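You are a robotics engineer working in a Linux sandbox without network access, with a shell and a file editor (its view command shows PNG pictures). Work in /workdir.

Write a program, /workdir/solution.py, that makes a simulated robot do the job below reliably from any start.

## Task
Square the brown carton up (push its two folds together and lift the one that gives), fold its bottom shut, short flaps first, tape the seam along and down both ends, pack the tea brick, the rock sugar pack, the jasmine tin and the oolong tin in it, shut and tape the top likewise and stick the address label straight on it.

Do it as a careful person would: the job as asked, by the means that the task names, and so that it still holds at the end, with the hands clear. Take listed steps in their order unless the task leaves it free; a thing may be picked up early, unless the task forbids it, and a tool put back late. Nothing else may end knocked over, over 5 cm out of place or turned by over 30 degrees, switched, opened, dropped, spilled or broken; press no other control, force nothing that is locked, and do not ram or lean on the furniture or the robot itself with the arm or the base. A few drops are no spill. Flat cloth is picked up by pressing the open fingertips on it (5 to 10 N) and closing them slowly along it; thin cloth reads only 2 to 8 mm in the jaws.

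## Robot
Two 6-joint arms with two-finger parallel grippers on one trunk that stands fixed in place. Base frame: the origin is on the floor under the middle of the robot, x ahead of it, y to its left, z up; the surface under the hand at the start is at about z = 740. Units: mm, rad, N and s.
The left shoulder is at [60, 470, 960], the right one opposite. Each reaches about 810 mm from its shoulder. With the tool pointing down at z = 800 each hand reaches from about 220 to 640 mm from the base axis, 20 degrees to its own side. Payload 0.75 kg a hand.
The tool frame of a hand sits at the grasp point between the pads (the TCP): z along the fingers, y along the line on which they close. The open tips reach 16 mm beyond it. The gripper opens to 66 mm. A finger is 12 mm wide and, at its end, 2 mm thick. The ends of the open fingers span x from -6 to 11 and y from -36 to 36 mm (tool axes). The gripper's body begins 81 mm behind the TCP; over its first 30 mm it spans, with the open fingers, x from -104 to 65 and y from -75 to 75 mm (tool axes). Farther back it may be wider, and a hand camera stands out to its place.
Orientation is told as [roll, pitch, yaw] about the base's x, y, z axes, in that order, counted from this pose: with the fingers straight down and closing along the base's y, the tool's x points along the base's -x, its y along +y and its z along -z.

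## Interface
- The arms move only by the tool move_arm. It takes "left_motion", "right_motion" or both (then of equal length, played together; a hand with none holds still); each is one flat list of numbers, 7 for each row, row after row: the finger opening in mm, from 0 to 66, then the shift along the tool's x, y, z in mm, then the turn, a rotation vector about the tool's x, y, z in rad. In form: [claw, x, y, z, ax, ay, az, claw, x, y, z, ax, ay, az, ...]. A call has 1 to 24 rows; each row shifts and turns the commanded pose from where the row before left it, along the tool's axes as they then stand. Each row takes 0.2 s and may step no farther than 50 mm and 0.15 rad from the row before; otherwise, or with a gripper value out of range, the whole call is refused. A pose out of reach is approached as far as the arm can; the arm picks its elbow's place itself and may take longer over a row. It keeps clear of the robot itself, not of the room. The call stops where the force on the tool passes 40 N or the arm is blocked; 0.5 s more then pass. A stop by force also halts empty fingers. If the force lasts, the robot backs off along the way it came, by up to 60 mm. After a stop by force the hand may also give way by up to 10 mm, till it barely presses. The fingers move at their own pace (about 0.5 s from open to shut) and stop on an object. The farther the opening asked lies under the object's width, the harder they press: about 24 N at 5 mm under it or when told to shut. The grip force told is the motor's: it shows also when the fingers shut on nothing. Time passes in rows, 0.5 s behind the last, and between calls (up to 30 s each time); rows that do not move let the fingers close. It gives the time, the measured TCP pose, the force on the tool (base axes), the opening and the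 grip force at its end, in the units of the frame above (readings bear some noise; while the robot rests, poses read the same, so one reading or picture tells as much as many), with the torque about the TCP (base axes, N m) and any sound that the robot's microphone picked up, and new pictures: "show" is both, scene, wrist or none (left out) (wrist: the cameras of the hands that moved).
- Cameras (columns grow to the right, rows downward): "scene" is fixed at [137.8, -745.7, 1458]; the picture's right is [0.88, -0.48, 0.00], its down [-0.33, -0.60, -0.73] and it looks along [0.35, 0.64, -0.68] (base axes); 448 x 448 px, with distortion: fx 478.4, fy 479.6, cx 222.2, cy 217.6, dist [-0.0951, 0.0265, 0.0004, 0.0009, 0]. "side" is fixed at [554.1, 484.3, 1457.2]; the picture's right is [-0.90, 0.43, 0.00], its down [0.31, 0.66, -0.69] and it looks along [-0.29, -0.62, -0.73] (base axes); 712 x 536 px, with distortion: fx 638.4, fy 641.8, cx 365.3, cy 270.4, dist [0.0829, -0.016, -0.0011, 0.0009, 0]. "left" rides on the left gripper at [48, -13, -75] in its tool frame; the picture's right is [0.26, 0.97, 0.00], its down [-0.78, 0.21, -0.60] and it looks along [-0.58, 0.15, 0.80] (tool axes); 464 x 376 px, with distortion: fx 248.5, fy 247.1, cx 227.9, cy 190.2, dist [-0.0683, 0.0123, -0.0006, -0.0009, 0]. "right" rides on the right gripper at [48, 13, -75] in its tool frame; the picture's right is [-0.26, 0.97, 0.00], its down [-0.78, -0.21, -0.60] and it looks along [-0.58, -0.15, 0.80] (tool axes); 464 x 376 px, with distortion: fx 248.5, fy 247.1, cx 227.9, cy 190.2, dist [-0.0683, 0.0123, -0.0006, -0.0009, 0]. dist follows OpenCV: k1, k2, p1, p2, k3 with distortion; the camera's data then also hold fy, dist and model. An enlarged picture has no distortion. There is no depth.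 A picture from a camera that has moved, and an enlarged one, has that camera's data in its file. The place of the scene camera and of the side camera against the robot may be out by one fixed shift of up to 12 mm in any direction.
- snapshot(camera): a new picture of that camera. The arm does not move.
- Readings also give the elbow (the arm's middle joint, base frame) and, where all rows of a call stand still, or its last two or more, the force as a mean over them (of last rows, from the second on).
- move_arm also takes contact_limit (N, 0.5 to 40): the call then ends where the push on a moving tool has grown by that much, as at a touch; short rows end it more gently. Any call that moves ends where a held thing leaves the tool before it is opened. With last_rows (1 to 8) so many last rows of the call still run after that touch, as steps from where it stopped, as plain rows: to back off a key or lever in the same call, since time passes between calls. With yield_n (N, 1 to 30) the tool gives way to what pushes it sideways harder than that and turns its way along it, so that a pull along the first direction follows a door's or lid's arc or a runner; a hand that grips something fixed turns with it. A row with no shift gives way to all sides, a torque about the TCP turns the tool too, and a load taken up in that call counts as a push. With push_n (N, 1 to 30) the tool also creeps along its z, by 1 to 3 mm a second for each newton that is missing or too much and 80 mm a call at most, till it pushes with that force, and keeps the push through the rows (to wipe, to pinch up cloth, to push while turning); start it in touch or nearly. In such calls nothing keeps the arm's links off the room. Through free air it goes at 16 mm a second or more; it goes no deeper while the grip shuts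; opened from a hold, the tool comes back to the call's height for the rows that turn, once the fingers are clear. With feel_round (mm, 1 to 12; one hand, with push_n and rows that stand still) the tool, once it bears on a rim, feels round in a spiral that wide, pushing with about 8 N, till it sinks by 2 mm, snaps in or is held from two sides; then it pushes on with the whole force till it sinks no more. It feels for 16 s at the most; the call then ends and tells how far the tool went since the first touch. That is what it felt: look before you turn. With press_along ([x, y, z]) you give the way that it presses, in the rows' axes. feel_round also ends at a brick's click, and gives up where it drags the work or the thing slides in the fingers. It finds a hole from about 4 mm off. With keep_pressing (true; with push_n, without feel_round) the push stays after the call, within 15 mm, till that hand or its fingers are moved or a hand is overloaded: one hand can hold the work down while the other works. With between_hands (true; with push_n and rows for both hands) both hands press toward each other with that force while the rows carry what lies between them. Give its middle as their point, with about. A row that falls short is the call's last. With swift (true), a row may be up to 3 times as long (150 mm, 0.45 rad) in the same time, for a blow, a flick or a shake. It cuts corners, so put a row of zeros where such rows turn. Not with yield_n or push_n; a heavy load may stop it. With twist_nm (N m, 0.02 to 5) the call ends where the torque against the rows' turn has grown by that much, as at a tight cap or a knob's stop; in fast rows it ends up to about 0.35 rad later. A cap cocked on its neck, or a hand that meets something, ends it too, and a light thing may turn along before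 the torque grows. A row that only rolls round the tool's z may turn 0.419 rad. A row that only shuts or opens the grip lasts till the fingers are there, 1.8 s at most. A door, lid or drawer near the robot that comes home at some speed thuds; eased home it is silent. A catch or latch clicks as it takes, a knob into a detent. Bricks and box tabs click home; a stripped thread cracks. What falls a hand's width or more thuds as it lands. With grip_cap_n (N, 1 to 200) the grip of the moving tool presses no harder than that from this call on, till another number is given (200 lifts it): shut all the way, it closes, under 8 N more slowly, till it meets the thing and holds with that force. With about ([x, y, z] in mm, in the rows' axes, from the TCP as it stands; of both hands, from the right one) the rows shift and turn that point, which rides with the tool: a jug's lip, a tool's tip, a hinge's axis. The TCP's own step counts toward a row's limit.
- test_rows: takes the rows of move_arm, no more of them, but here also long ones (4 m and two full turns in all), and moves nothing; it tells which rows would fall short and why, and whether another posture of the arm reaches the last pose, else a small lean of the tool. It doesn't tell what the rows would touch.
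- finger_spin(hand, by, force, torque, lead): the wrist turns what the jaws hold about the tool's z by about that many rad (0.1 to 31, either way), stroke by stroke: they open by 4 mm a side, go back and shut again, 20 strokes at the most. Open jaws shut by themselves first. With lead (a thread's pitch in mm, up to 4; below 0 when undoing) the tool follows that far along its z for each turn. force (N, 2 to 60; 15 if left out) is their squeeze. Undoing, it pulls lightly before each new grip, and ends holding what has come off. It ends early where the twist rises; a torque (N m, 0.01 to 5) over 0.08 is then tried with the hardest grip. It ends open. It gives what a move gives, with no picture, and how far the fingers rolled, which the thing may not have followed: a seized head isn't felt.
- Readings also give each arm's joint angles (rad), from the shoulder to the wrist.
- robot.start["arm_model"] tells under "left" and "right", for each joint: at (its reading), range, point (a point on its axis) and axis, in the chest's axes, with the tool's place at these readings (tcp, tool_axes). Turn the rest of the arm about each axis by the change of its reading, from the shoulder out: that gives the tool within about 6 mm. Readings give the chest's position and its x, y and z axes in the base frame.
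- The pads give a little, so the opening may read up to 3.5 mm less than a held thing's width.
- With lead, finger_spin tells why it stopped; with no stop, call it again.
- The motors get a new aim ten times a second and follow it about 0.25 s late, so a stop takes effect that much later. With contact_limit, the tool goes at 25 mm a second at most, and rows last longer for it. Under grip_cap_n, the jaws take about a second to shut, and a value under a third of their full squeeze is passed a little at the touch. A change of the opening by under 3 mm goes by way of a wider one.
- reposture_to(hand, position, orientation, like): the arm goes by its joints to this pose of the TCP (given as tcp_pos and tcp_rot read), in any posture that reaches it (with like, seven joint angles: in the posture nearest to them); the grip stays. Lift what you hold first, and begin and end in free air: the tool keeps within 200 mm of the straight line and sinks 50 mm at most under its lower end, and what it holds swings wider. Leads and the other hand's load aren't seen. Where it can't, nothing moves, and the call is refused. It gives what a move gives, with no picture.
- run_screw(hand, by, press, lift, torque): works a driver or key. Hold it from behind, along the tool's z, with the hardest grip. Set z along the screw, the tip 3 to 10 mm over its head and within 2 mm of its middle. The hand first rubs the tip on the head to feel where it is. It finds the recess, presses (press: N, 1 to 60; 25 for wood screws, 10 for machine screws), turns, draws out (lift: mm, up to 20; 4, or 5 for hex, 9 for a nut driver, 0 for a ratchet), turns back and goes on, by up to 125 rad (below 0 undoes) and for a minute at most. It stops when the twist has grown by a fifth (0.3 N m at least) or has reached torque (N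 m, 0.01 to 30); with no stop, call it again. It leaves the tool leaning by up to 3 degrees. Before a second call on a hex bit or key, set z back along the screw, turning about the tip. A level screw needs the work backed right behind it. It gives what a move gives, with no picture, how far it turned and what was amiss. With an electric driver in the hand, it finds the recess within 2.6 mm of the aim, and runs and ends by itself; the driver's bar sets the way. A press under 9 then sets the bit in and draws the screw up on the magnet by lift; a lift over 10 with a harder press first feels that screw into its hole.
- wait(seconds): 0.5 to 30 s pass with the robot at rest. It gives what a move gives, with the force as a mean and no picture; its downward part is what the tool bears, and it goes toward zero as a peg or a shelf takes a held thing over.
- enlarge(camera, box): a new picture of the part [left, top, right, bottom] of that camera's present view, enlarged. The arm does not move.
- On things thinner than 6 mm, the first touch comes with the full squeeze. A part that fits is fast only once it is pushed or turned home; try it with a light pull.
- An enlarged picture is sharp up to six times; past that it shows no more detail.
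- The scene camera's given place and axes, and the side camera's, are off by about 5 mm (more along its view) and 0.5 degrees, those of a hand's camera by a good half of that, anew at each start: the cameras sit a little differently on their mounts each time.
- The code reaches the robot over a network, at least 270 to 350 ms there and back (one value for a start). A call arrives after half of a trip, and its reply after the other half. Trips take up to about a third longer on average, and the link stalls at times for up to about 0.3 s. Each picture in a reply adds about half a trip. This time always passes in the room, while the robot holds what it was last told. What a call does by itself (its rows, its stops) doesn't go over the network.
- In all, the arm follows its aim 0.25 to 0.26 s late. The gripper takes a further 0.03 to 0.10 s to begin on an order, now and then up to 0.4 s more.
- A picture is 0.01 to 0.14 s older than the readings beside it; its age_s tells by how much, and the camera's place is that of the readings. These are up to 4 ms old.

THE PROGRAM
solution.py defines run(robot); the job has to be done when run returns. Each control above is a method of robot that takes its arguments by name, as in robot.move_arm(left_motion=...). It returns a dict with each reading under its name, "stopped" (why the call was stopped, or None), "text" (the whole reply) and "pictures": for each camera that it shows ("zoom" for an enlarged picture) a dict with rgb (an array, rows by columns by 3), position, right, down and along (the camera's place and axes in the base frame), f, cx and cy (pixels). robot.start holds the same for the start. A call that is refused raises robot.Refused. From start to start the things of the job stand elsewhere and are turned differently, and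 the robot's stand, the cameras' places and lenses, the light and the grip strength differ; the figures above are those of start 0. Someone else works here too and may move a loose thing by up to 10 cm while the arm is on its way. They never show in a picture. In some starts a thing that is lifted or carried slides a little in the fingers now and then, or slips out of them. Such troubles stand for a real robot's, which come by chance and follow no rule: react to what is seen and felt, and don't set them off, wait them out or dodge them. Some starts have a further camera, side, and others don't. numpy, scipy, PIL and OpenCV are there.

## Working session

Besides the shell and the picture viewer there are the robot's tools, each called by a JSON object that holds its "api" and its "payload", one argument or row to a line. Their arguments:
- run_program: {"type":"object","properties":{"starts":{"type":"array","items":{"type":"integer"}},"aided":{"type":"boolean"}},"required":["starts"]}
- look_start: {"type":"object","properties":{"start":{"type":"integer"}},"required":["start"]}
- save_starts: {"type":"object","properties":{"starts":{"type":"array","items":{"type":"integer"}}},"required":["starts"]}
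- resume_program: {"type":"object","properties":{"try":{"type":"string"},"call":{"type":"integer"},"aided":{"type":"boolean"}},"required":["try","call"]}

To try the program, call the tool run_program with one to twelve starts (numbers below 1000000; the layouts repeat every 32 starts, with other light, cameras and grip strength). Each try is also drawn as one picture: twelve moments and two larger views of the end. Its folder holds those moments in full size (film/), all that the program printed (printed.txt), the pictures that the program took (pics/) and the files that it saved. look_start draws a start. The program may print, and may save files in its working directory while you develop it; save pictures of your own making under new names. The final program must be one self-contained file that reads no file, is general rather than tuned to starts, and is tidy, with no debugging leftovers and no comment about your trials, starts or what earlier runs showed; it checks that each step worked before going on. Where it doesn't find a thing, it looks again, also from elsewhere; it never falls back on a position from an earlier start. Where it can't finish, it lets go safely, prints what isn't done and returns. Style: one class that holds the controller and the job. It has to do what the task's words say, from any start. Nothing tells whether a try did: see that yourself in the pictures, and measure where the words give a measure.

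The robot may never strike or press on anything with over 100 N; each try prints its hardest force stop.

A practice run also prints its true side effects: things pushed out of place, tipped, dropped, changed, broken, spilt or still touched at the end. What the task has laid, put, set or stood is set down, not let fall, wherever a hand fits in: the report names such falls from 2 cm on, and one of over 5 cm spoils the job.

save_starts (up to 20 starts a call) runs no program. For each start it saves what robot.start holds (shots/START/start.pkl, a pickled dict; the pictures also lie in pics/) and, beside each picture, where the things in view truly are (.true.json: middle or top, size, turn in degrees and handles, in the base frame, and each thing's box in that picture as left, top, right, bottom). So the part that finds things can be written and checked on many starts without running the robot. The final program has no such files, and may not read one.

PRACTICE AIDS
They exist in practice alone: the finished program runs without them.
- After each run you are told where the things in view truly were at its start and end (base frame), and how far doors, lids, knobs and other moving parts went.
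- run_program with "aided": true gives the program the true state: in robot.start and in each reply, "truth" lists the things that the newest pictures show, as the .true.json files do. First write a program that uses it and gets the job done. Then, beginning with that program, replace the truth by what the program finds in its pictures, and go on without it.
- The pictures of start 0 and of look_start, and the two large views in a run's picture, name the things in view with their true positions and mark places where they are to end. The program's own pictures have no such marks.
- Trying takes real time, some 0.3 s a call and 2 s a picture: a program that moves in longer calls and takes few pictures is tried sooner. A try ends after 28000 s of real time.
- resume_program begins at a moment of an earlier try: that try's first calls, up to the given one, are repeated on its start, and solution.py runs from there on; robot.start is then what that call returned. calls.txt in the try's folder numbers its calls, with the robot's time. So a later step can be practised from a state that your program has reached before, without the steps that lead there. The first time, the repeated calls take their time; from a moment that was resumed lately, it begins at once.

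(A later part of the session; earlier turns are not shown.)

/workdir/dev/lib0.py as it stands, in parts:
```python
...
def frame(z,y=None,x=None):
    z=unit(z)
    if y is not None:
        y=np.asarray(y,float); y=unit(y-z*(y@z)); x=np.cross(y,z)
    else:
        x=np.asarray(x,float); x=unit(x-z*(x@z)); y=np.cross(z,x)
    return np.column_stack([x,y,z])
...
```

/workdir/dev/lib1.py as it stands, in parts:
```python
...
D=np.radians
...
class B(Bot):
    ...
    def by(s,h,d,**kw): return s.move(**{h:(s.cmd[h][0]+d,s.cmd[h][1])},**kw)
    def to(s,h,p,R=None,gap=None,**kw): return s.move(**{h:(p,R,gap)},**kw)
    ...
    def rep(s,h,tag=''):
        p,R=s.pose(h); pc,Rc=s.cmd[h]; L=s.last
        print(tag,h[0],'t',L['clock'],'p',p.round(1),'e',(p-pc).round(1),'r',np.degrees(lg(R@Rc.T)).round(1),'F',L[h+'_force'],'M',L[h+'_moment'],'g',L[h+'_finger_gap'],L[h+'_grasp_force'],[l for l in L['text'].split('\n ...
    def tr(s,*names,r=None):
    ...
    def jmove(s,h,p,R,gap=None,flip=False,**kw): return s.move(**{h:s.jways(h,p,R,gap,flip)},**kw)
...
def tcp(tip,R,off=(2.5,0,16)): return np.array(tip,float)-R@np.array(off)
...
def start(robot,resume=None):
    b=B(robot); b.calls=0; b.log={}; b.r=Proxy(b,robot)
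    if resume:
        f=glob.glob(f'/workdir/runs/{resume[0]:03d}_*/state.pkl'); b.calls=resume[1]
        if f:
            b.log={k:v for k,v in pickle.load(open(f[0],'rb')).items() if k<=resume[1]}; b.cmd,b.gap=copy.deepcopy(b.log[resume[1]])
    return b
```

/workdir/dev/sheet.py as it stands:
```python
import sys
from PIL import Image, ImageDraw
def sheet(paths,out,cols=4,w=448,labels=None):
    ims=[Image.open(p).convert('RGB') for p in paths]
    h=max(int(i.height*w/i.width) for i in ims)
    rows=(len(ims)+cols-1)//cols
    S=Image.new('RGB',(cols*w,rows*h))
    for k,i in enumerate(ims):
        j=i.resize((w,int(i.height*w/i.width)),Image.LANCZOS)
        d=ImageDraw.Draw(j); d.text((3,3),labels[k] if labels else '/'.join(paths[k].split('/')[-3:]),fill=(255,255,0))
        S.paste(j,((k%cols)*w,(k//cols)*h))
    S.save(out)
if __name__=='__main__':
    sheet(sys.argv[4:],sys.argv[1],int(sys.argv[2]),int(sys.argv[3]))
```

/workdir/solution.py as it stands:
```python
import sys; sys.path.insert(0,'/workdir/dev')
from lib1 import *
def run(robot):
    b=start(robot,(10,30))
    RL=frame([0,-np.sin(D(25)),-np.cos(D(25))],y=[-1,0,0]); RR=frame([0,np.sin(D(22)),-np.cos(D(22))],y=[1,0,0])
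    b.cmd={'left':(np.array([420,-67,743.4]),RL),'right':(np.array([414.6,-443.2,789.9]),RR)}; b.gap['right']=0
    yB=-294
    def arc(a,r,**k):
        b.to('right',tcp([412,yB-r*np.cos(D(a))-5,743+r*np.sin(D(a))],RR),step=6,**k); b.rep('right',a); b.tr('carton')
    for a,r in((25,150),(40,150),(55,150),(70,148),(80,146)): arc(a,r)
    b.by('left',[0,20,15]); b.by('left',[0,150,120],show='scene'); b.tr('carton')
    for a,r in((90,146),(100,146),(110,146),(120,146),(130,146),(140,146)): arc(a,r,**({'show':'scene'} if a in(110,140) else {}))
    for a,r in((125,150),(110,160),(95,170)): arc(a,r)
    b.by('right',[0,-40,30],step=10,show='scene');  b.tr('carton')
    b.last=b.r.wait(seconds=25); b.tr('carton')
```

{"api": "resume_program", "payload": {
  "try": "010_start7",
  "call": 30,
  "aided": true
}}

```text
start 7: the program ran to its end; ended at 123 s after 18 calls; force stops 0; side effects: none; picture: runs/012_start7/film.png
truly, at the start (base frame, mm): brown carton middle [420.0, -190.0, 742.0], turned -90.0 degrees; tea brick middle [449.0, 41.0, 753.0], turned 155.0 degrees; brown carton inside top [375.0, -190.0, 823.0], turned -90.0 degrees; rock sugar pack middle [527.0, 179.0, 758.0], turned -177.0 degrees; jasmine tin middle [410.0, 151.0, 760.0], turned 84.0 degrees; oolong tin middle [618.0, -65.0, 760.0], turned -180.0 degrees; address label middle [583.0, 60.0, 815.0], turned -90.0 degrees; brown carton front bottom flap middle [329.0, -190.0, 742.0], turned to 0.0 degrees (shut 90.0, open 0.0); brown carton left bottom flap middle [333.0, -160.0, 748.0], turned to 0.0 degrees (shut 90.0, open 0.0); brown carton back bottom flap middle [329.0, -350.0, 751.0], turned to 0.0 degrees (shut 90.0, open 0.0); brown carton left wall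 middle [420.0, -160.0, 748.0], turned to 2.0 degrees (shut 90.0, open 0.0); brown carton back wall middle [420.0, -350.0, 751.0], turned to 178.0 degrees (shut 90.0, open 0.0); brown carton right bottom flap middle [333.0, -380.0, 745.0], turned to -0.0 degrees (shut 90.0, open 0.0); brown carton right wall middle [420.0, -380.0, 745.0], turned to 2.0 degrees (shut 90.0, open 0.0); brown carton left top flap middle [507.0, -160.0, 748.0], turned to 0.0 degrees (shut 90.0, open 0.0); brown carton front top flap middle [511.0, -190.0, 742.0], turned to 0.0 degrees (shut 90.0, open 0.0)
truly, at the end (base frame, mm): brown carton middle [419.0, -167.0, 742.0], turned -87.0 degrees; tea brick middle [449.0, 41.0, 753.0], turned 155.0 degrees; brown carton inside top [374.0, -169.0, 823.0], turned -87.0 degrees; rock sugar pack middle [527.0, 179.0, 758.0], turned -177.0 degrees; jasmine tin middle [410.0, 151.0, 760.0], turned 84.0 degrees; oolong tin middle [618.0, -65.0, 760.0], turned -180.0 degrees; address label middle [583.0, 60.0, 815.0], turned -90.0 degrees; brown carton right wall middle [424.0, -285.0, 823.0], turned to 85.5 degrees (shut 90.0, open 0.0); brown carton right bottom flap middle [337.0, -289.0, 823.0], turned to 0.0 degrees (shut 90.0, open 0.0); brown carton back wall middle [419.0, -180.0, 905.0], turned to 94.5 degrees (shut 90.0, open 0.0); brown carton right top flap middle [512.0, -281.0, 823.0], turned to -0.0 degrees (shut 90.0, open 0.0); brown carton left wall middle [414.0, -62.0, 824.0], turned to 85.5 degrees (shut 90.0, open 0.0); brown carton back bottom flap middle [328.0, -184.0, 905.0], turned to 0.0 degrees (shut 90.0, open 0.0); brown carton left top flap middle [501.0, -59.0, 824.0], turned to 1.2 degrees (shut 90.0, open 0.0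); brown carton back top flap middle [511.0, -175.0, 905.0], turned to 0.0 degrees (shut 90.0, open 0.0); brown carton left bottom flap middle [327.0, -66.0, 824.0], turned to 0.0 degrees (shut 90.0, open 0.0)
truly, parts that move: brown carton front bottom flap turns from 90 (shut) to 0 (open) degrees: 0 at the start, 0 to 0 on the way, 0 at the end; brown carton left bottom flap turns from 90 (shut) to 0 (open) degrees: 0 at the start, 0 to 0 on the way, 0 at the end; brown carton back bottom flap turns from 90 (shut) to 0 (open) degrees: 0 at the start, 0 to 0 on the way, 0 at the end; brown carton left wall turns from 90 (shut) to 0 (open) degrees: 2 at the start, 2 to 135 on the way, 85.5 at the end; brown carton back wall turns from 90 (shut) to 0 (open) degrees: 178 at the start, 45 to 178 on the way, 94.5 at the end; brown carton right bottom flap turns from 90 (shut) to 0 (open) degrees: -0 at the start, -0 to -0 on the way, 0 at the end; brown carton right wall turns from 90 (shut) to 0 (open) degrees: 2 at the start, 2 to 135 on the way, 85.5 at the end; brown carton left top flap turns from 90 (shut) to 0 (open) degrees: 0 at the start, 0 to 1.5 on the way, 1.2 at the end
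743.0], -88.0, 1) BW=128.3 LW=51.7
70 r t 71.3 p [ 419.1 -371.5  903.2] e [  7.1 -13.6   7.2] r [ 0.3 -1.2 -1.9] F [-5.4, -9.7, 14.1] M [0.08, -0.05, 0.02] g 0.0 25.4 
   carton ([414.0, -186.0, 743.0], -87.0, 1) BW=111.6 LW=68.4
80 r t 73.2 p [ 418.1 -337.9  913.5] e [ 6.1 -5.2 12.8] r [ 1.  -1.5 -1. ] F [-4.9, -5.8, 19.0] M [0.12, 0.06, 0.14] g 0.0 25.7 
   carton ([415.0, -187.0, 744.0], -87.0, 1) BW=98.4 LT=1.4 LW=81.6
   carton ([415.0, -186.0, 742.0], -87.0, 0) BW=98.8 LT=1.5 LW=81.2 RW=81.2
90 r t 78.4 p [ 417.2 -305.4  916.3] e [ 5.2  1.9 13.4] r [ 1.3 -1.7 -0.2] F [-4.3, -2.2, 14.8] M [0.1, 0.01, 0.13] g 0.0 25.6 
   carton ([415.0, -186.0, 742.0], -87.0, 0) BW=88 LT=1.4 LW=92 RW=92
100 r t 80.2 p [ 415.8 -275.1  912.7] e [ 3.8  6.9 12. ] r [ 1.5 -1.6  0.2] F [-2.0, 0.4, 13.6] M [0.11, -0.02, 0.1] g 0.0 25.5 
   carton ([415.0, -186.0, 742.0], -87.0, 0) BW=76.9 LT=1.4 LW=103.1 RW=103.1
110 r t 82.1 p [ 414.2 -249.3  904.9] e [ 2.2  8.1 10.8] r [ 1.5 -1.3  0.1] F [-2.4, 2.1, 9.3] M [0.13, 0.02, 0.04] g 0.0 25.1 
   carton ([415.0, -186.0, 742.0], -87.0, 0) BW=67.1 LT=1.4 LW=112.9 RW=112.9
120 r t 84.2 p [ 412.3 -235.4  884.6] e [ 0.3 -1.1  1.3] r [ 0.2 -0.  -0.2] F [-3.7, -2.9, 0.8] M [-0.01, 0.04, 0.08] g 0.0 25.7 
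   carton ([415.0, -187.0, 742.0], -87.0, 0) BW=57.8 LT=1.3 LW=122.2 RW=122.2
130 r t 86.1 p [ 411.9 -215.5  870. ] e [-0.1 -2.   1.3] r [-0.1 -0.   0.1] F [-3.4, -2.7, 1.6] M [-0.04, -0.01, 0.11] g 0.0 25.8 
   carton ([415.0, -185.0, 742.0], -87.0, 0) BW=48.9 LT=1.3 LW=131.1 RW=131.1
140 r t 88.0 p [ 418.5 -198.1  861.9] e [ 6.5 -2.6 11.2] r [ 0.7 -1.  -0.5] F [-3.4, -6.4, 13.1] M [0.07, 0.03, 0.13] g 0.0 25.9 
   carton ([422.0, -174.0, 742.0], -86.0, 0) BW=45 LT=1.2 LW=135 RW=135
125 r t 90.4 p [ 412.4 -217.6  875.5] e [ 0.4  3.7 -4.3] r [-0.1  0.6 -0.2] F [4.2, 2.1, -0.4] M [0.03, 0.0, -0.11] g 0.0 25.8 
   carton ([420.0, -171.0, 742.0], -87.0, 0) BW=55.1 LT=1.2 LW=124.9 RW=124.9
110 r t 92.7 p [ 413.5 -249.2  902.8] e [ 1.5  3.4 -4.4] r [ 0.   0.5 -0.2] F [4.0, 1.9, -1.1] M [0.06, 0.0, -0.09] g 0.0 25.6 
   carton ([419.0, -167.0, 742.0], -87.0, 0) BW=72.1 LT=1.2 LW=107.9 RW=107.9
95 r t 95.1 p [ 413.  -287.9  922.2] e [ 1.   4.6 -4.1] r [ 0.2  0.6 -0.2] F [4.7, 1.2, -1.2] M [0.03, 0.0, -0.07] g 0.0 25.8 
   carton ([419.0, -167.0, 742.0], -87.0, 0) BW=91.2 LT=1.2 LW=88.8 RW=88.8
   carton ([419.0, -167.0, 742.0], -87.0, 0) BW=94.5 LT=1.2 LW=85.5 RW=85.5
   carton ([419.0, -167.0, 742.0], -87.0, 0) BW=94.5 LT=1.2 LW=85.5 RW=85.5
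```

```bash
cd /workdir
cat > dev/e1.py <<'E'
import sys; sys.path.insert(0,'/workdir/dev')
from lib1 import *
def run(robot):
    b=start(robot,(12,48))
    RL=frame([0,-np.sin(D(30)),-np.cos(D(30))],y=[-1,0,0])
    b.to('left',tcp([430,-100,960],RL),RL,gap=40); b.to('left',tcp([430,-100,897],RL),step=15); b.rep('left'); b.tr('carton')
    RR=frame([np.sin(D(40)),0.2,-np.cos(D(40))],y=[0,1,0])
    b.by('right',[-60,-40,20]); b.jmove('right',tcp([310,-330,900],RR),RR,0); b.to('right',tcp([310,-315,830],RR),show='scene'); b.rep('right')
    H=np.array([376,-281,830])
    def arc(a,r,**k):
        b.to('right',tcp(H+[-r*np.cos(D(a)),r*np.sin(D(a)),0],RR),step=10,**k); b.rep('right',a); b.tr('carton')
    for a in(0,30,60,30,0): arc(a,65)
    for a in(45,70,90,60,30,0): arc(a,65,**({'show':'both'} if a==90 else {}))
    for a in(45,70,90,110,125,140,150): arc(a,65,**({'show':'both'} if a in(125,150) else {}))
    for a in(120,90,60): arc(a,65)
E
cp dev/e1.py solution.py
```

```text
(no output)
```

{"api": "resume_program", "payload": {
  "try": "012_start7",
  "call": 48,
  "aided": true
}}

```text
start 7: the program ran to its end; ended at 169 s after 26 calls; force stops 0; side effects: none; picture: runs/013_start7/film.png
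truly, at the start (base frame, mm): brown carton middle [420.0, -190.0, 742.0], turned -90.0 degrees; tea brick middle [449.0, 41.0, 753.0], turned 155.0 degrees; brown carton inside top [375.0, -190.0, 823.0], turned -90.0 degrees; rock sugar pack middle [527.0, 179.0, 758.0], turned -177.0 degrees; jasmine tin middle [410.0, 151.0, 760.0], turned 84.0 degrees; oolong tin middle [618.0, -65.0, 760.0], turned -180.0 degrees; address label middle [583.0, 60.0, 815.0], turned -90.0 degrees; brown carton front bottom flap middle [329.0, -190.0, 742.0], turned to 0.0 degrees (shut 90.0, open 0.0); brown carton left bottom flap middle [333.0, -160.0, 748.0], turned to 0.0 degrees (shut 90.0, open 0.0); brown carton back bottom flap middle [329.0, -350.0, 751.0], turned to 0.0 degrees (shut 90.0, open 0.0); brown carton left wall middle [420.0, -160.0, 748.0], turned to 2.0 degrees (shut 90.0, open 0.0); brown carton back wall middle [420.0, -350.0, 751.0], turned to 178.0 degrees (shut 90.0, open 0.0); brown carton right bottom flap middle [333.0, -380.0, 745.0], turned to -0.0 degrees (shut 90.0, open 0.0); brown carton right wall middle [420.0, -380.0, 745.0], turned to 2.0 degrees (shut 90.0, open 0.0); brown carton left top flap middle [507.0, -160.0, 748.0], turned to 0.0 degrees (shut 90.0, open 0.0); brown carton front top flap middle [511.0, -190.0, 742.0], turned to 0.0 degrees (shut 90.0, open 0.0)
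truly, at the end (base frame, mm): brown carton middle [520.0, -128.0, 742.0], turned -82.0 degrees; tea brick middle [451.0, 46.0, 753.0], turned 160.0 degrees; brown carton inside top [476.0, -135.0, 823.0], turned -82.0 degrees; rock sugar pack middle [527.0, 179.0, 758.0], turned -177.0 degrees; jasmine tin middle [410.0, 151.0, 760.0], turned 84.0 degrees; oolong tin middle [669.0, -60.0, 760.0], turned 162.0 degrees; address label middle [583.0, 60.0, 815.0], turned -90.0 degrees; brown carton back bottom flap middle [433.0, -167.0, 903.0], turned to 0.6 degrees (shut 90.0, open 0.0); brown carton left bottom flap middle [419.0, -43.0, 823.0], turned to 0.0 degrees (shut 90.0, open 0.0); brown carton back wall middle [524.0, -154.0, 903.0], turned to 99.4 degrees (shut 90.0, open 0.0); brown carton right bottom flap middle [451.0, -264.0, 822.0], turned to 0.9 degrees (shut 90.0, open 0.0); brown carton left wall middle [506.0, -30.0, 823.0], turned to 80.6 degrees (shut 90.0, open 0.0); brown carton front bottom flap middle [429.0, -141.0, 742.0], turned to 0.1 degrees (shut 90.0, open 0.0); brown carton back top flap middle [614.0, -141.0, 903.0], turned to 0.0 degrees (shut 90.0, open 0.0); brown carton left top flap middle [592.0, -19.0, 823.0], turned to 1.5 degrees (shut 90.0, open 0.0); brown carton right wall middle [538.0, -252.0, 822.0], turned to 80.6 degrees (shut 90.0, open 0.0)
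truly, parts that move: brown carton front bottom flap turns from 90 (shut) to 0 (open) degrees: 0 at the start, 0 to 0.1 on the way, 0.1 at the end; brown carton left bottom flap turns from 90 (shut) to 0 (open) degrees: 0 at the start, 0 to 0 on the way, 0 at the end; brown carton back bottom flap turns from 90 (shut) to 0 (open) degrees: 0 at the start, 0 to 0.6 on the way, 0.6 at the end; brown carton left wall turns from 90 (shut) to 0 (open) degrees: 2 at the start, 2 to 135 on the way, 80.6 at the end; brown carton back wall turns from 90 (shut) to 0 (open) degrees: 178 at the start, 45 to 178 on the way, 99.4 at the end; brown carton right bottom flap turns from 90 (shut) to 0 (open) degrees: -0 at the start, -0 to 6.6 on the way, 0.9 at the end; brown carton right wall turns from 90 (shut) to 0 (open) degrees: 2 at the start, 2 to 90 on the way, 80.6 at the end; brown carton left top flap turns from 90 (shut) to 0 (open) degrees: 0 at the start, 0 to 1.9 on the way, 1.5 at the end
rton ([497.0, -110.0, 742.0], -93.0, 0) BB=0.6 BW=90.2 LT=1.5 LW=89.8 RB=1.3 RW=89.8
0 r t 153.2 p [ 304.8 -281.2  844.1] e [2.  2.9 0.5] r [-0.1 -0.3  0.3] F [0.4, 3.0, -0.9] M [-0.01, -0.06, -0.02] g 0.0 25.7 
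   carton ([497.0, -110.0, 742.0], -93.0, 0) BB=0.6 BW=90.2 LT=1.5 LW=89.8 RB=1.3 RW=89.8
45 r t 155.1 p [ 323.4 -241.   845. ] e [ 1.5 -2.8  1.4] r [ 0.2 -0.1 -0.5] F [-0.8, -2.2, 0.1] M [0.06, 0.09, 0.04] g 0.0 25.8 
   carton ([497.0, -110.0, 742.0], -93.0, 0) BB=0.6 BW=90.2 LT=1.5 LW=89.8 RB=1.3 RW=89.8
70 r t 156.5 p [ 345.6 -223.3  845.7] e [ 0.  -0.2  2.1] r [ 0.1 -0.2 -0.1] F [-2.8, -2.8, 0.6] M [0.02, -0.04, -0.04] g 0.0 25.1 
   carton ([497.0, -110.0, 742.0], -93.0, 0) BB=0.6 BW=90.2 LT=1.5 LW=89.8 RB=1.3 RW=89.8
90 r t 158.1 p [ 366.8 -218.8  843.9] e [-1.   0.3  0.3] r [ 0.2  0.  -0.2] F [-3.6, -1.7, 0.1] M [0.05, -0.07, -0.13] g 0.0 26.1 
   carton ([500.0, -111.0, 742.0], -92.0, 0) BB=0.6 BW=90.2 LT=1.5 LW=89.8 RB=1.5 RW=89.8
110 r t 159.6 p [ 388.9 -222.6  844.2] e [-1.2  0.5  0.6] r [ 0.2  0.  -0.1] F [-2.7, -2.1, 2.2] M [0.02, 0.02, -0.06] g 0.0 26.0 
   carton ([508.0, -116.0, 742.0], -88.0, 0) BB=0.6 BW=92.8 LT=1.5 LW=87.2 RB=1.5 RW=87.2
125 r t 160.9 p [ 404.7 -231.1  844.9] e [-0.4 -0.2  1.3] r [ 0.2  0.1 -0. ] F [-3.0, -1.4, 1.6] M [0.02, -0.01, -0.08] g 0.0 25.7 
   carton ([512.0, -121.0, 742.0], -85.0, 0) BB=0.6 BW=97.1 LT=1.5 LW=82.9 RB=1.2 RW=82.9
140 r t 162.5 p [ 416.4 -243.1  844.8] e [-1.2 -0.7  1.2] r [-0.2  0.1  0.2] F [-2.8, -1.5, 1.9] M [-0.02, -0.03, -0.02] g 0.0 25.1 
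   carton ([516.0, -125.0, 742.0], -83.0, 0) BB=0.6 BW=98.9 LT=1.5 LW=81.1 RB=0.9 RW=81.1
150 r t 163.8 p [ 423.  -250.7  844.3] e [-1.1  0.9  0.7] r [-0.1  0.   0.3] F [-3.1, -1.8, 2.2] M [-0.05, -0.09, 0.02] g 0.0 25.6 
   carton ([520.0, -128.0, 742.0], -82.0, 0) BB=0.6 BW=99.4 LT=1.5 LW=80.6 RB=0.9 RW=80.6
120 r t 165.8 p [ 403.9 -227.4  844.8] e [3.6 0.4 1.2] r [ 0.4 -0.1 -0.4] F [1.1, -0.5, 0.4] M [0.04, 0.05, 0.0] g 0.0 25.9 
   carton ([520.0, -128.0, 742.0], -82.0, 0) BB=0.6 BW=99.4 LT=1.5 LW=80.6 RB=0.9 RW=80.6
90 r t 167.5 p [ 371.4 -218.   841.9] e [ 3.6  1.1 -1.7] r [-0.4  0.   0.1] F [3.5, 2.5, -2.4] M [-0.04, 0.0, 0.16] g 0.0 25.9 
   carton ([520.0, -128.0, 742.0], -82.0, 0) BB=0.6 BW=99.4 LT=1.5 LW=80.6 RB=0.9 RW=80.6
60 r t 169.2 p [ 340.2 -226.8  842.5] e [ 4.9  1.  -1.1] r [-0.3  0.  -0.2] F [3.1, 2.5, -1.5] M [0.03, 0.0, 0.0] g 0.0 26.1 
   carton ([520.0, -128.0, 742.0], -82.0, 0) BB=0.6 BW=99.4 LT=1.5 LW=80.6 RB=0.9 RW=80.6
```

```bash
cd /workdir; head -20 runs/013_start7/printed.txt | cut -c1-200; python3 dev/sheet.py tmp/s.png 3 448 runs/013_start7/pics/*scene.png runs/013_start7/film/0[789]*
```

```text
REACH left [430.   -89.83 972.61] [0.89 1.06 0.22 0.32 1.45 2.49] -13
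STOP  ['left hand out of reach, approached as far as the arm can: row 6 (row 6: the arm is stretched; short by 21.0 mm and 0.0 rad)']
REACH left [430.9  -75.63 944.18] [0.88 1.09 0.24 0.33 1.43 2.46] 0
 l t 126.9 p [431.8 -89.1 920.8] e [ 1.8  0.7 11.2] r [-1.  -0.7  1. ] F [0.0, -0.3, 0.2] M [0.01, 0.06, 0.05] g 40.0 0.1 
   carton ([419.0, -167.0, 742.0], -87.0, 0) BW=94.5 LT=1.2 LW=85.5
 r t 134.2 p [ 303.6 -316.5  848.4] e [1.8 1.6 4.8] r [ 0.6 -0.4 -0.7] F [0.1, 0.8, 0.6] M [-0.02, 0.05, 0.04] g 0.0 25.4 
0 r t 136.0 p [ 302.2 -285.2  844.3] e [-0.6 -1.1  0.7] r [ 0.1 -0.1 -0.5] F [-1.2, -3.1, 0.2] M [0.05, 0.12, 0.02] g 0.0 25.9 
   carton ([427.0, -155.0, 742.0], -90.0, 0) BW=93.4 LT=1.2 LW=86.6 RB=1.5 RW=86.6
30 r t 137.8 p [ 312.4 -253.7  845.3] e [ 0.9 -2.1  1.7] r [ 0.1 -0.1 -0.6] F [-2.0, -3.4, 1.9] M [0.06, 0.0, 0.03] g 0.0 26.0 
   carton ([445.0, -134.0, 742.0], -95.0, 0) BW=92.7 LT=1.2 LW=87.3 RB=1.6 RW=87.3
60 r t 139.5 p [ 334.9 -228.3  845.4] e [-0.4 -0.5  1.8] r [-0.1 -0.2 -0.2] F [-2.9, -2.7, 0.0] M [0.0, -0.04, -0.03] g 0.0 25.5 
   carton ([466.0, -113.0, 742.0], -95.0, 0) BW=90.8 LT=1.2 LW=89.2 RB=1.6 RW=89.2
30 r t 141.1 p [ 316.4 -250.1  842.5] e [ 4.9  1.5 -1.1] r [-0.2 -0.1 -0.2] F [2.3, 2.7, -1.9] M [-0.03, 0.05, 0.01] g 0.0 25.7 
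   carton ([467.0, -113.0, 742.0], -95.0, 0) BW=94.4 LT=1.2 LW=85.6 RB=1.5 RW=85.6
0 r t 142.8 p [ 305.4 -279.8  843.4] e [ 2.6  4.3 -0.2] r [-0.1 -0.3  0.3] F [0.1, 3.6, -1.5] M [-0.06, -0.09, -0.02] g 0.0 25.7 
   carton ([467.0, -113.0, 742.0], -95.0, 0) BW=94.5 LT=1.2 LW=85.5 RB=1.5 RW=85.5
45 r t 144.7 p [ 323.1 -240.   844.1] e [ 1.2 -1.8  0.5] r [ 0.2 -0.1 -0.5] F [-1.7, -3.2, 0.1] M [0.01, 0.06, 0.04] g 0.0 25.7 
   carton ([467.0, -113.0, 742.0], -95.0, 0) BW=94.5 LT=1.2 LW=85.5 RB=1.5 RW=85.5
70 r t 146.2 p [ 343.5 -223.8  844.3] e [-2.1 -0.7  0.7] r [-0.  -0.1  0.1] F [-4.4, -3.8, 0.8] M [0.02, -0.05, -0.03] g 0.0 25.7 
   carton ([479.0, -107.0, 742.0], -94.0, 0) BW=93.2 LT=1.2 LW=86.8 RB=3.4 RW=86.8
```

View /workdir/tmp/s.png

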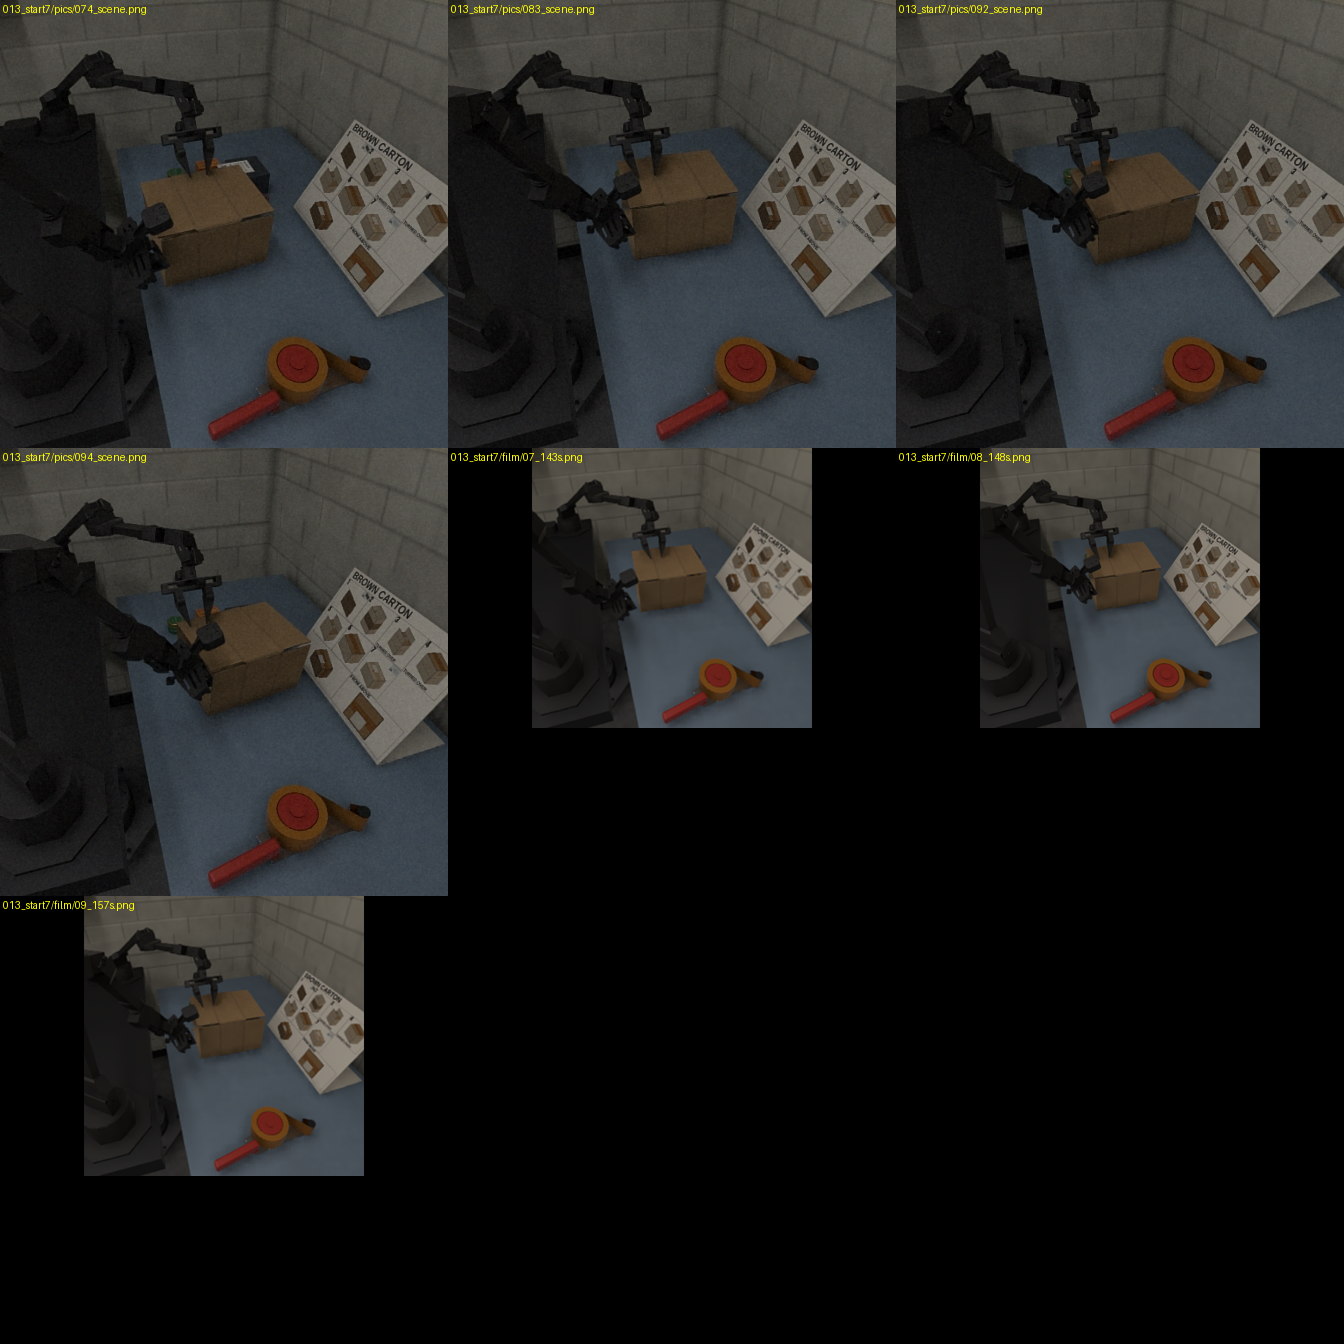

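```bash
cd /workdir; cat >> dev/lib1.py <<'E'
def lean(az,tilt,side='cam_up'):
    """tool pointing down, leaning by tilt (deg) toward azimuth az (deg); fingers close sideways"""
    h=np.array([np.cos(D(az)),np.sin(D(az)),0]); z=h*np.sin(D(tilt))-Z*np.cos(D(tilt)); y=np.cross(Z,h)
    return frame(z,y=y if side=='d405_up' else -y)
E
cat > dev/e1.py <<'E'
import sys; sys.path.insert(0,'/workdir/dev')
from lib1 import *
def run(robot):
    b=start(robot,(12,48))
    RL=lean(-60,45,'d405_up')
    b.jmove('left',tcp([430,-120,950],RL),RL,gap=40); b.to('left',tcp([430,-120,893],RL),step=15); b.rep('left'); b.tr('carton')
    RR=frame([np.sin(D(40)),0.2,-np.cos(D(40))],y=[0,1,0])
    b.by('right',[-60,-40,20]); b.jmove('right',tcp([310,-330,900],RR),RR,0); b.to('right',tcp([310,-315,830],RR),show='scene'); b.rep('right')
    H=np.array([376,-281,830])
    def arc(a,r,**k):
        b.to('right',tcp(H+[-r*np.cos(D(a)),r*np.sin(D(a)),0],RR),step=10,**k); print(a,b.last['right_force'],end=''); b.tr('carton')
    for a in(0,30,60,30,0): arc(a,65)
    for a in(45,70,90,60,30,0): arc(a,65,**({'show':'both'} if a==90 else {}))
    for a in(45,70,90,110,125,140,150): arc(a,65,**({'show':'both'} if a in(125,150) else {}))
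    for a in(120,90,60): arc(a,65)
E
cp dev/e1.py solution.py
```

```text
(no output)
```

{"api": "resume_program", "payload": {
  "try": "012_start7",
  "call": 48,
  "aided": true
}}

```text
start 7: the program ran to its end; ended at 173 s after 26 calls; force stops 0; side effects: none; picture: runs/014_start7/film.png
truly, at the start (base frame, mm): brown carton middle [420.0, -190.0, 742.0], turned -90.0 degrees; tea brick middle [449.0, 41.0, 753.0], turned 155.0 degrees; brown carton inside top [375.0, -190.0, 823.0], turned -90.0 degrees; rock sugar pack middle [527.0, 179.0, 758.0], turned -177.0 degrees; jasmine tin middle [410.0, 151.0, 760.0], turned 84.0 degrees; oolong tin middle [618.0, -65.0, 760.0], turned -180.0 degrees; address label middle [583.0, 60.0, 815.0], turned -90.0 degrees; brown carton front bottom flap middle [329.0, -190.0, 742.0], turned to 0.0 degrees (shut 90.0, open 0.0); brown carton left bottom flap middle [333.0, -160.0, 748.0], turned to 0.0 degrees (shut 90.0, open 0.0); brown carton back bottom flap middle [329.0, -350.0, 751.0], turned to 0.0 degrees (shut 90.0, open 0.0); brown carton left wall middle [420.0, -160.0, 748.0], turned to 2.0 degrees (shut 90.0, open 0.0); brown carton back wall middle [420.0, -350.0, 751.0], turned to 178.0 degrees (shut 90.0, open 0.0); brown carton right bottom flap middle [333.0, -380.0, 745.0], turned to -0.0 degrees (shut 90.0, open 0.0); brown carton right wall middle [420.0, -380.0, 745.0], turned to 2.0 degrees (shut 90.0, open 0.0); brown carton left top flap middle [507.0, -160.0, 748.0], turned to 0.0 degrees (shut 90.0, open 0.0); brown carton front top flap middle [511.0, -190.0, 742.0], turned to 0.0 degrees (shut 90.0, open 0.0)
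truly, at the end (base frame, mm): brown carton middle [576.0, -42.0, 762.0], turned -115.0 degrees; tea brick middle [479.0, 50.0, 753.0], turned 165.0 degrees; brown carton inside top [530.0, -37.0, 843.0], turned -115.0 degrees; rock sugar pack middle [527.0, 179.0, 758.0], turned -177.0 degrees; jasmine tin middle [410.0, 151.0, 760.0], turned 84.0 degrees; oolong tin middle [745.0, -66.0, 760.0], turned 125.0 degrees; address label middle [656.0, 97.0, 815.0], turned -64.0 degrees; brown carton back bottom flap middle [442.0, -117.0, 867.0], turned to 0.9 degrees (shut 90.0, open 0.0); brown carton back wall middle [525.0, -155.0, 867.0], turned to 130.5 degrees (shut 90.0, open 0.0); brown carton right bottom flap middle [425.0, -162.0, 794.0], turned to -0.0 degrees (shut 90.0, open 0.0); brown carton right wall middle [505.0, -198.0, 793.0], turned to 49.5 degrees (shut 90.0, open 0.0); brown carton left bottom flap middle [517.0, 37.0, 836.0], turned to 0.0 degrees (shut 90.0, open 0.0); brown carton front bottom flap middle [493.0, -4.0, 764.0], turned to 1.6 degrees (shut 90.0, open 0.0); brown carton back top flap middle [608.0, -194.0, 866.0], turned to 0.0 degrees (shut 90.0, open 0.0); brown carton left wall middle [596.0, 1.0, 835.0], turned to 49.5 degrees (shut 90.0, open 0.0); brown carton right top flap middle [584.0, -235.0, 792.0], turned to -0.0 degrees (shut 90.0, open 0.0)
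truly, parts that move: brown carton front bottom flap turns from 90 (shut) to 0 (open) degrees: 0 at the start, 0 to 2.6 on the way, 1.6 at the end; brown carton left bottom flap turns from 90 (shut) to 0 (open) degrees: 0 at the start, 0 to 0 on the way, 0 at the end; brown carton back bottom flap turns from 90 (shut) to 0 (open) degrees: 0 at the start, 0 to 1.6 on the way, 0.9 at the end; brown carton left wall turns from 90 (shut) to 0 (open) degrees: 2 at the start, 2 to 85.5 on the way, 49.5 at the end; brown carton back wall turns from 90 (shut) to 0 (open) degrees: 178 at the start, 94.5 to 178 on the way, 130.5 at the end; brown carton right bottom flap turns from 90 (shut) to 0 (open) degrees: -0 at the start, -6.2 to 0.5 on the way, -0 at the end; brown carton right wall turns from 90 (shut) to 0 (open) degrees: 2 at the start, 2 to 85.5 on the way, 49.5 at the end; brown carton left top flap turns from 90 (shut) to 0 (open) degrees: 0 at the start, 0 to 1.3 on the way, 1.3 at the end
 
   carton ([419.0, -167.0, 742.0], -87.0, 0) BW=99.3 LW=80.7 RW=80.7
 r t 137.6 p [ 304.7 -316.6  848.4] e [2.9 1.5 4.8] r [ 0.7 -0.8 -0.6] F [1.3, -0.3, 3.0] M [-0.02, 0.04, 0.0] g 0.0 25.2 
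0 [-7.4, -10.7, 4.7]   carton ([482.0, -86.0, 763.0], -107.0, 11) BB=0.8 BW=136.9 FB=0.7 FT=1.1 LT=1 LW=43.1 RB=-1.5 RW=43.1
30 [-11.5, -14.3, 10.2]   carton ([485.0, -72.0, 759.0], -114.0, 9) BB=0.9 BW=132.7 FB=0.7 LT=1.3 LW=47.3 RW=47.3
60 [-14.6, -13.6, 10.5]   carton ([514.0, -54.0, 761.0], -117.0, 10) BB=0.9 BW=131.1 FB=1 LW=48.9 RW=48.9
30 [2.4, 2.4, -1.7]   carton ([515.0, -54.0, 761.0], -117.0, 10) BB=0.9 BW=131.2 FB=1 LW=48.8 RW=48.8
0 [1.6, 3.5, -2.1]   carton ([515.0, -54.0, 761.0], -117.0, 10) BB=0.9 BW=131.2 FB=1 LW=48.8 RW=48.8
45 [-0.8, -2.7, 0.3]   carton ([515.0, -54.0, 761.0], -117.0, 10) BB=0.9 BW=131.2 FB=1 LW=48.8 RW=48.8
70 [-12.8, -11.0, 10.0]   carton ([526.0, -50.0, 761.0], -118.0, 10) BB=0.9 BW=131.2 FB=1.3 LW=48.8 RW=48.8
90 [-14.8, -12.1, 9.8]   carton ([547.0, -43.0, 762.0], -117.0, 10) BB=0.9 BW=131.1 FB=1.8 FT=1 LW=48.9 RW=48.9
60 [2.6, 2.5, -2.2]   carton ([547.0, -43.0, 762.0], -117.0, 10) BB=0.9 BW=131.1 FB=1.6 FT=1 LW=48.9 RW=48.9
30 [1.8, 2.3, -1.6]   carton ([547.0, -43.0, 762.0], -117.0, 10) BB=0.9 BW=131.1 FB=1.6 FT=1 LW=48.9 RW=48.9
0 [0.2, 3.5, -1.6]   carton ([547.0, -43.0, 762.0], -117.0, 10) BB=0.9 BW=131.1 FB=1.6 FT=1 LW=48.9 RW=48.9
45 [-2.2, -2.7, 0.7]   carton ([547.0, -43.0, 762.0], -117.0, 10) BB=0.9 BW=131.1 FB=1.6 FT=1 LW=48.9 RW=48.9
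70 [-2.8, -2.4, 0.3]   carton ([547.0, -43.0, 762.0], -117.0, 10) BB=0.9 BW=131.1 FB=1.6 FT=1 LW=48.9 RW=48.9
90 [-14.4, -10.8, 10.1]   carton ([550.0, -43.0, 762.0], -117.0, 11) BB=0.9 BW=131.8 FB=1.7 FT=1 LW=48.2 RW=48.2
110 [-13.1, -9.8, 9.0]   carton ([567.0, -42.0, 762.0], -115.0, 11) BB=0.9 BW=131.5 FB=1.9 FT=1 LW=48.6 RW=48.6
125 [-13.4, -9.7, 8.1]   carton ([576.0, -44.0, 762.0], -113.0, 11) BB=0.9 BW=130.8 FB=1.3 FT=1 LW=49.2 RW=49.2
140 [-12.0, -8.3, 8.9]   carton ([581.0, -48.0, 762.0], -110.0, 11) BB=0.9 BW=130.7 FB=1.3 FT=1 LW=49.3 RW=49.3
150 [-6.7, -4.9, 4.7]   carton ([583.0, -50.0, 762.0], -109.0, 11) BB=0.9 BW=131.1 FB=1.3 FT=1 LW=48.9 RW=48.9
120 [-3.1, -8.5, 5.6]   carton ([581.0, -46.0, 762.0], -111.0, 10) BB=0.9 BW=130.3 FB=2.6 FT=1 LW=49.7 RW=49.7
90 [2.8, 2.5, -1.9]   carton ([576.0, -42.0, 762.0], -115.0, 10) BB=0.9 BW=130.5 FB=1.6 FT=1 LW=49.5 RW=49.5
60 [3.2, 1.7, -1.3]   carton ([576.0, -42.0, 762.0], -115.0, 10) BB=0.9 BW=130.5 FB=1.6 FT=1 LW=49.5 RW=49.5
```

```bash
cd /workdir; head -12 runs/014_start7/printed.txt | cut -c1-200
```

```text
 l t 130.2 p [ 428.6 -112.6  915.1] e [ 3.4 -0.9  9. ] r [-0.5 -0.4  0.5] F [0.0, -0.9, 2.5] M [0.06, 0.03, 0.03] g 40.0 0.1 
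   carton ([419.0, -167.0, 742.0], -87.0, 0) BW=99.3 LW=80.7 RW=80.7
 r t 137.6 p [ 304.7 -316.6  848.4] e [2.9 1.5 4.8] r [ 0.7 -0.8 -0.6] F [1.3, -0.3, 3.0] M [-0.02, 0.04, 0.0] g 0.0 25.2 
0 [-7.4, -10.7, 4.7]   carton ([482.0, -86.0, 763.0], -107.0, 11) BB=0.8 BW=136.9 FB=0.7 FT=1.1 LT=1 LW=43.1 RB=-1.5 RW=43.1
30 [-11.5, -14.3, 10.2]   carton ([485.0, -72.0, 759.0], -114.0, 9) BB=0.9 BW=132.7 FB=0.7 LT=1.3 LW=47.3 RW=47.3
60 [-14.6, -13.6, 10.5]   carton ([514.0, -54.0, 761.0], -117.0, 10) BB=0.9 BW=131.1 FB=1 LW=48.9 RW=48.9
30 [2.4, 2.4, -1.7]   carton ([515.0, -54.0, 761.0], -117.0, 10) BB=0.9 BW=131.2 FB=1 LW=48.8 RW=48.8
0 [1.6, 3.5, -2.1]   carton ([515.0, -54.0, 761.0], -117.0, 10) BB=0.9 BW=131.2 FB=1 LW=48.8 RW=48.8
45 [-0.8, -2.7, 0.3]   carton ([515.0, -54.0, 761.0], -117.0, 10) BB=0.9 BW=131.2 FB=1 LW=48.8 RW=48.8
70 [-12.8, -11.0, 10.0]   carton ([526.0, -50.0, 761.0], -118.0, 10) BB=0.9 BW=131.2 FB=1.3 LW=48.8 RW=48.8
90 [-14.8, -12.1, 9.8]   carton ([547.0, -43.0, 762.0], -117.0, 10) BB=0.9 BW=131.1 FB=1.8 FT=1 LW=48.9 RW=48.9
60 [2.6, 2.5, -2.2]   carton ([547.0, -43.0, 762.0], -117.0, 10) BB=0.9 BW=131.1 FB=1.6 FT=1 LW=48.9 RW=48.9
```

```bash
cd /workdir; python3 dev/sheet.py tmp/s.png 3 448 runs/014_start7/pics/074_scene.png runs/014_start7/pics/083_scene.png runs/014_start7/film/0[2345]*; ls runs/014_start7/film
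```

```text
00_97s.png
01_123s.png
02_130s.png
03_130s.png
04_138s.png
05_146s.png
06_151s.png
07_160s.png
08_164s.png
09_164s.png
10_167s.png
11_173s.pngTraceback (most recent call last):
  File "/workdir/dev/sheet.py", line 14, in <module>
    sheet(sys.argv[4:],sys.argv[1],int(sys.argv[2]),int(sys.argv[3]))
    ~~~~~^^^^^^^^^^^^^^^^^^^^^^^^^^^^^^^^^^^^^^^^^^^^^^^^^^^^^^^^^^^^
  File "/workdir/dev/sheet.py", line 4, in sheet
    ims=[Image.open(p).convert('RGB') for p in paths]
         ~~~~~~~~~~^^^
    fp = builtins.open(filename, "rb")
FileNotFoundError: [Errno 2] No such file or directory: 'runs/014_start7/pics/074_scene.png'
```

View /workdir/tmp/s.png

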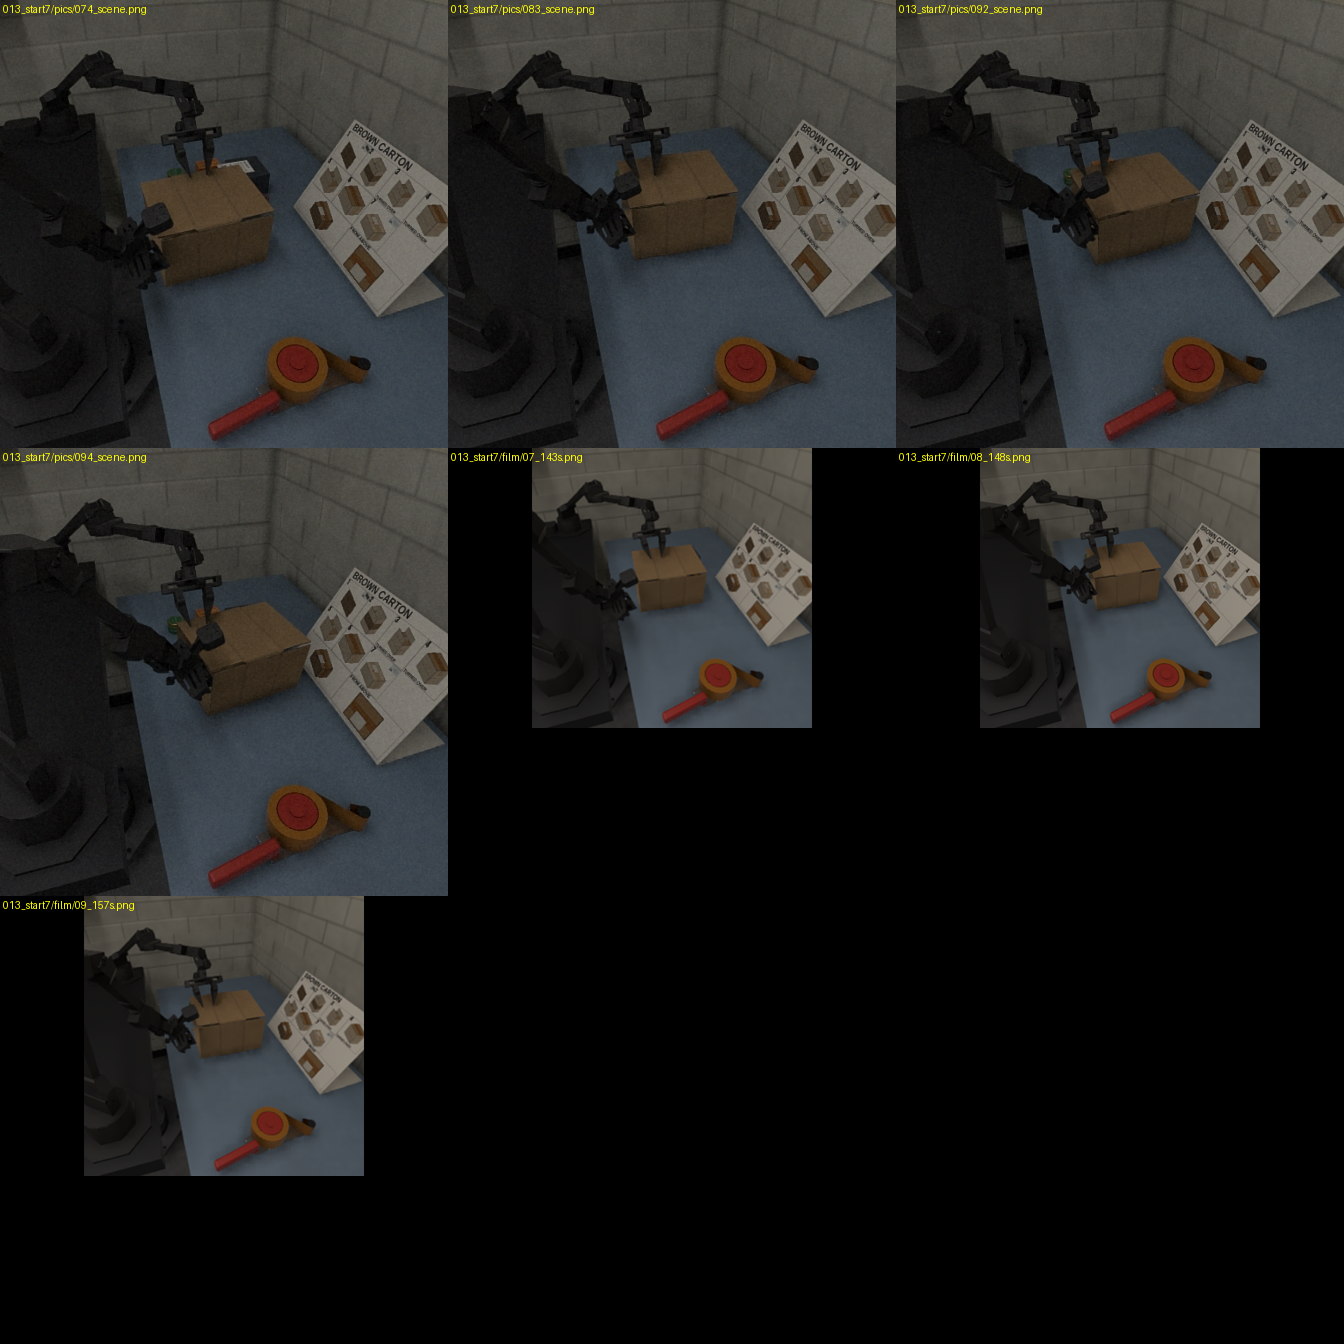

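```bash
cd /workdir; rm tmp/s.png; python3 dev/sheet.py tmp/s.png 3 400 runs/014_start7/film/03* $(ls runs/014_start7/pics/*scene.png | head -2)
```

```text
(no output)
```

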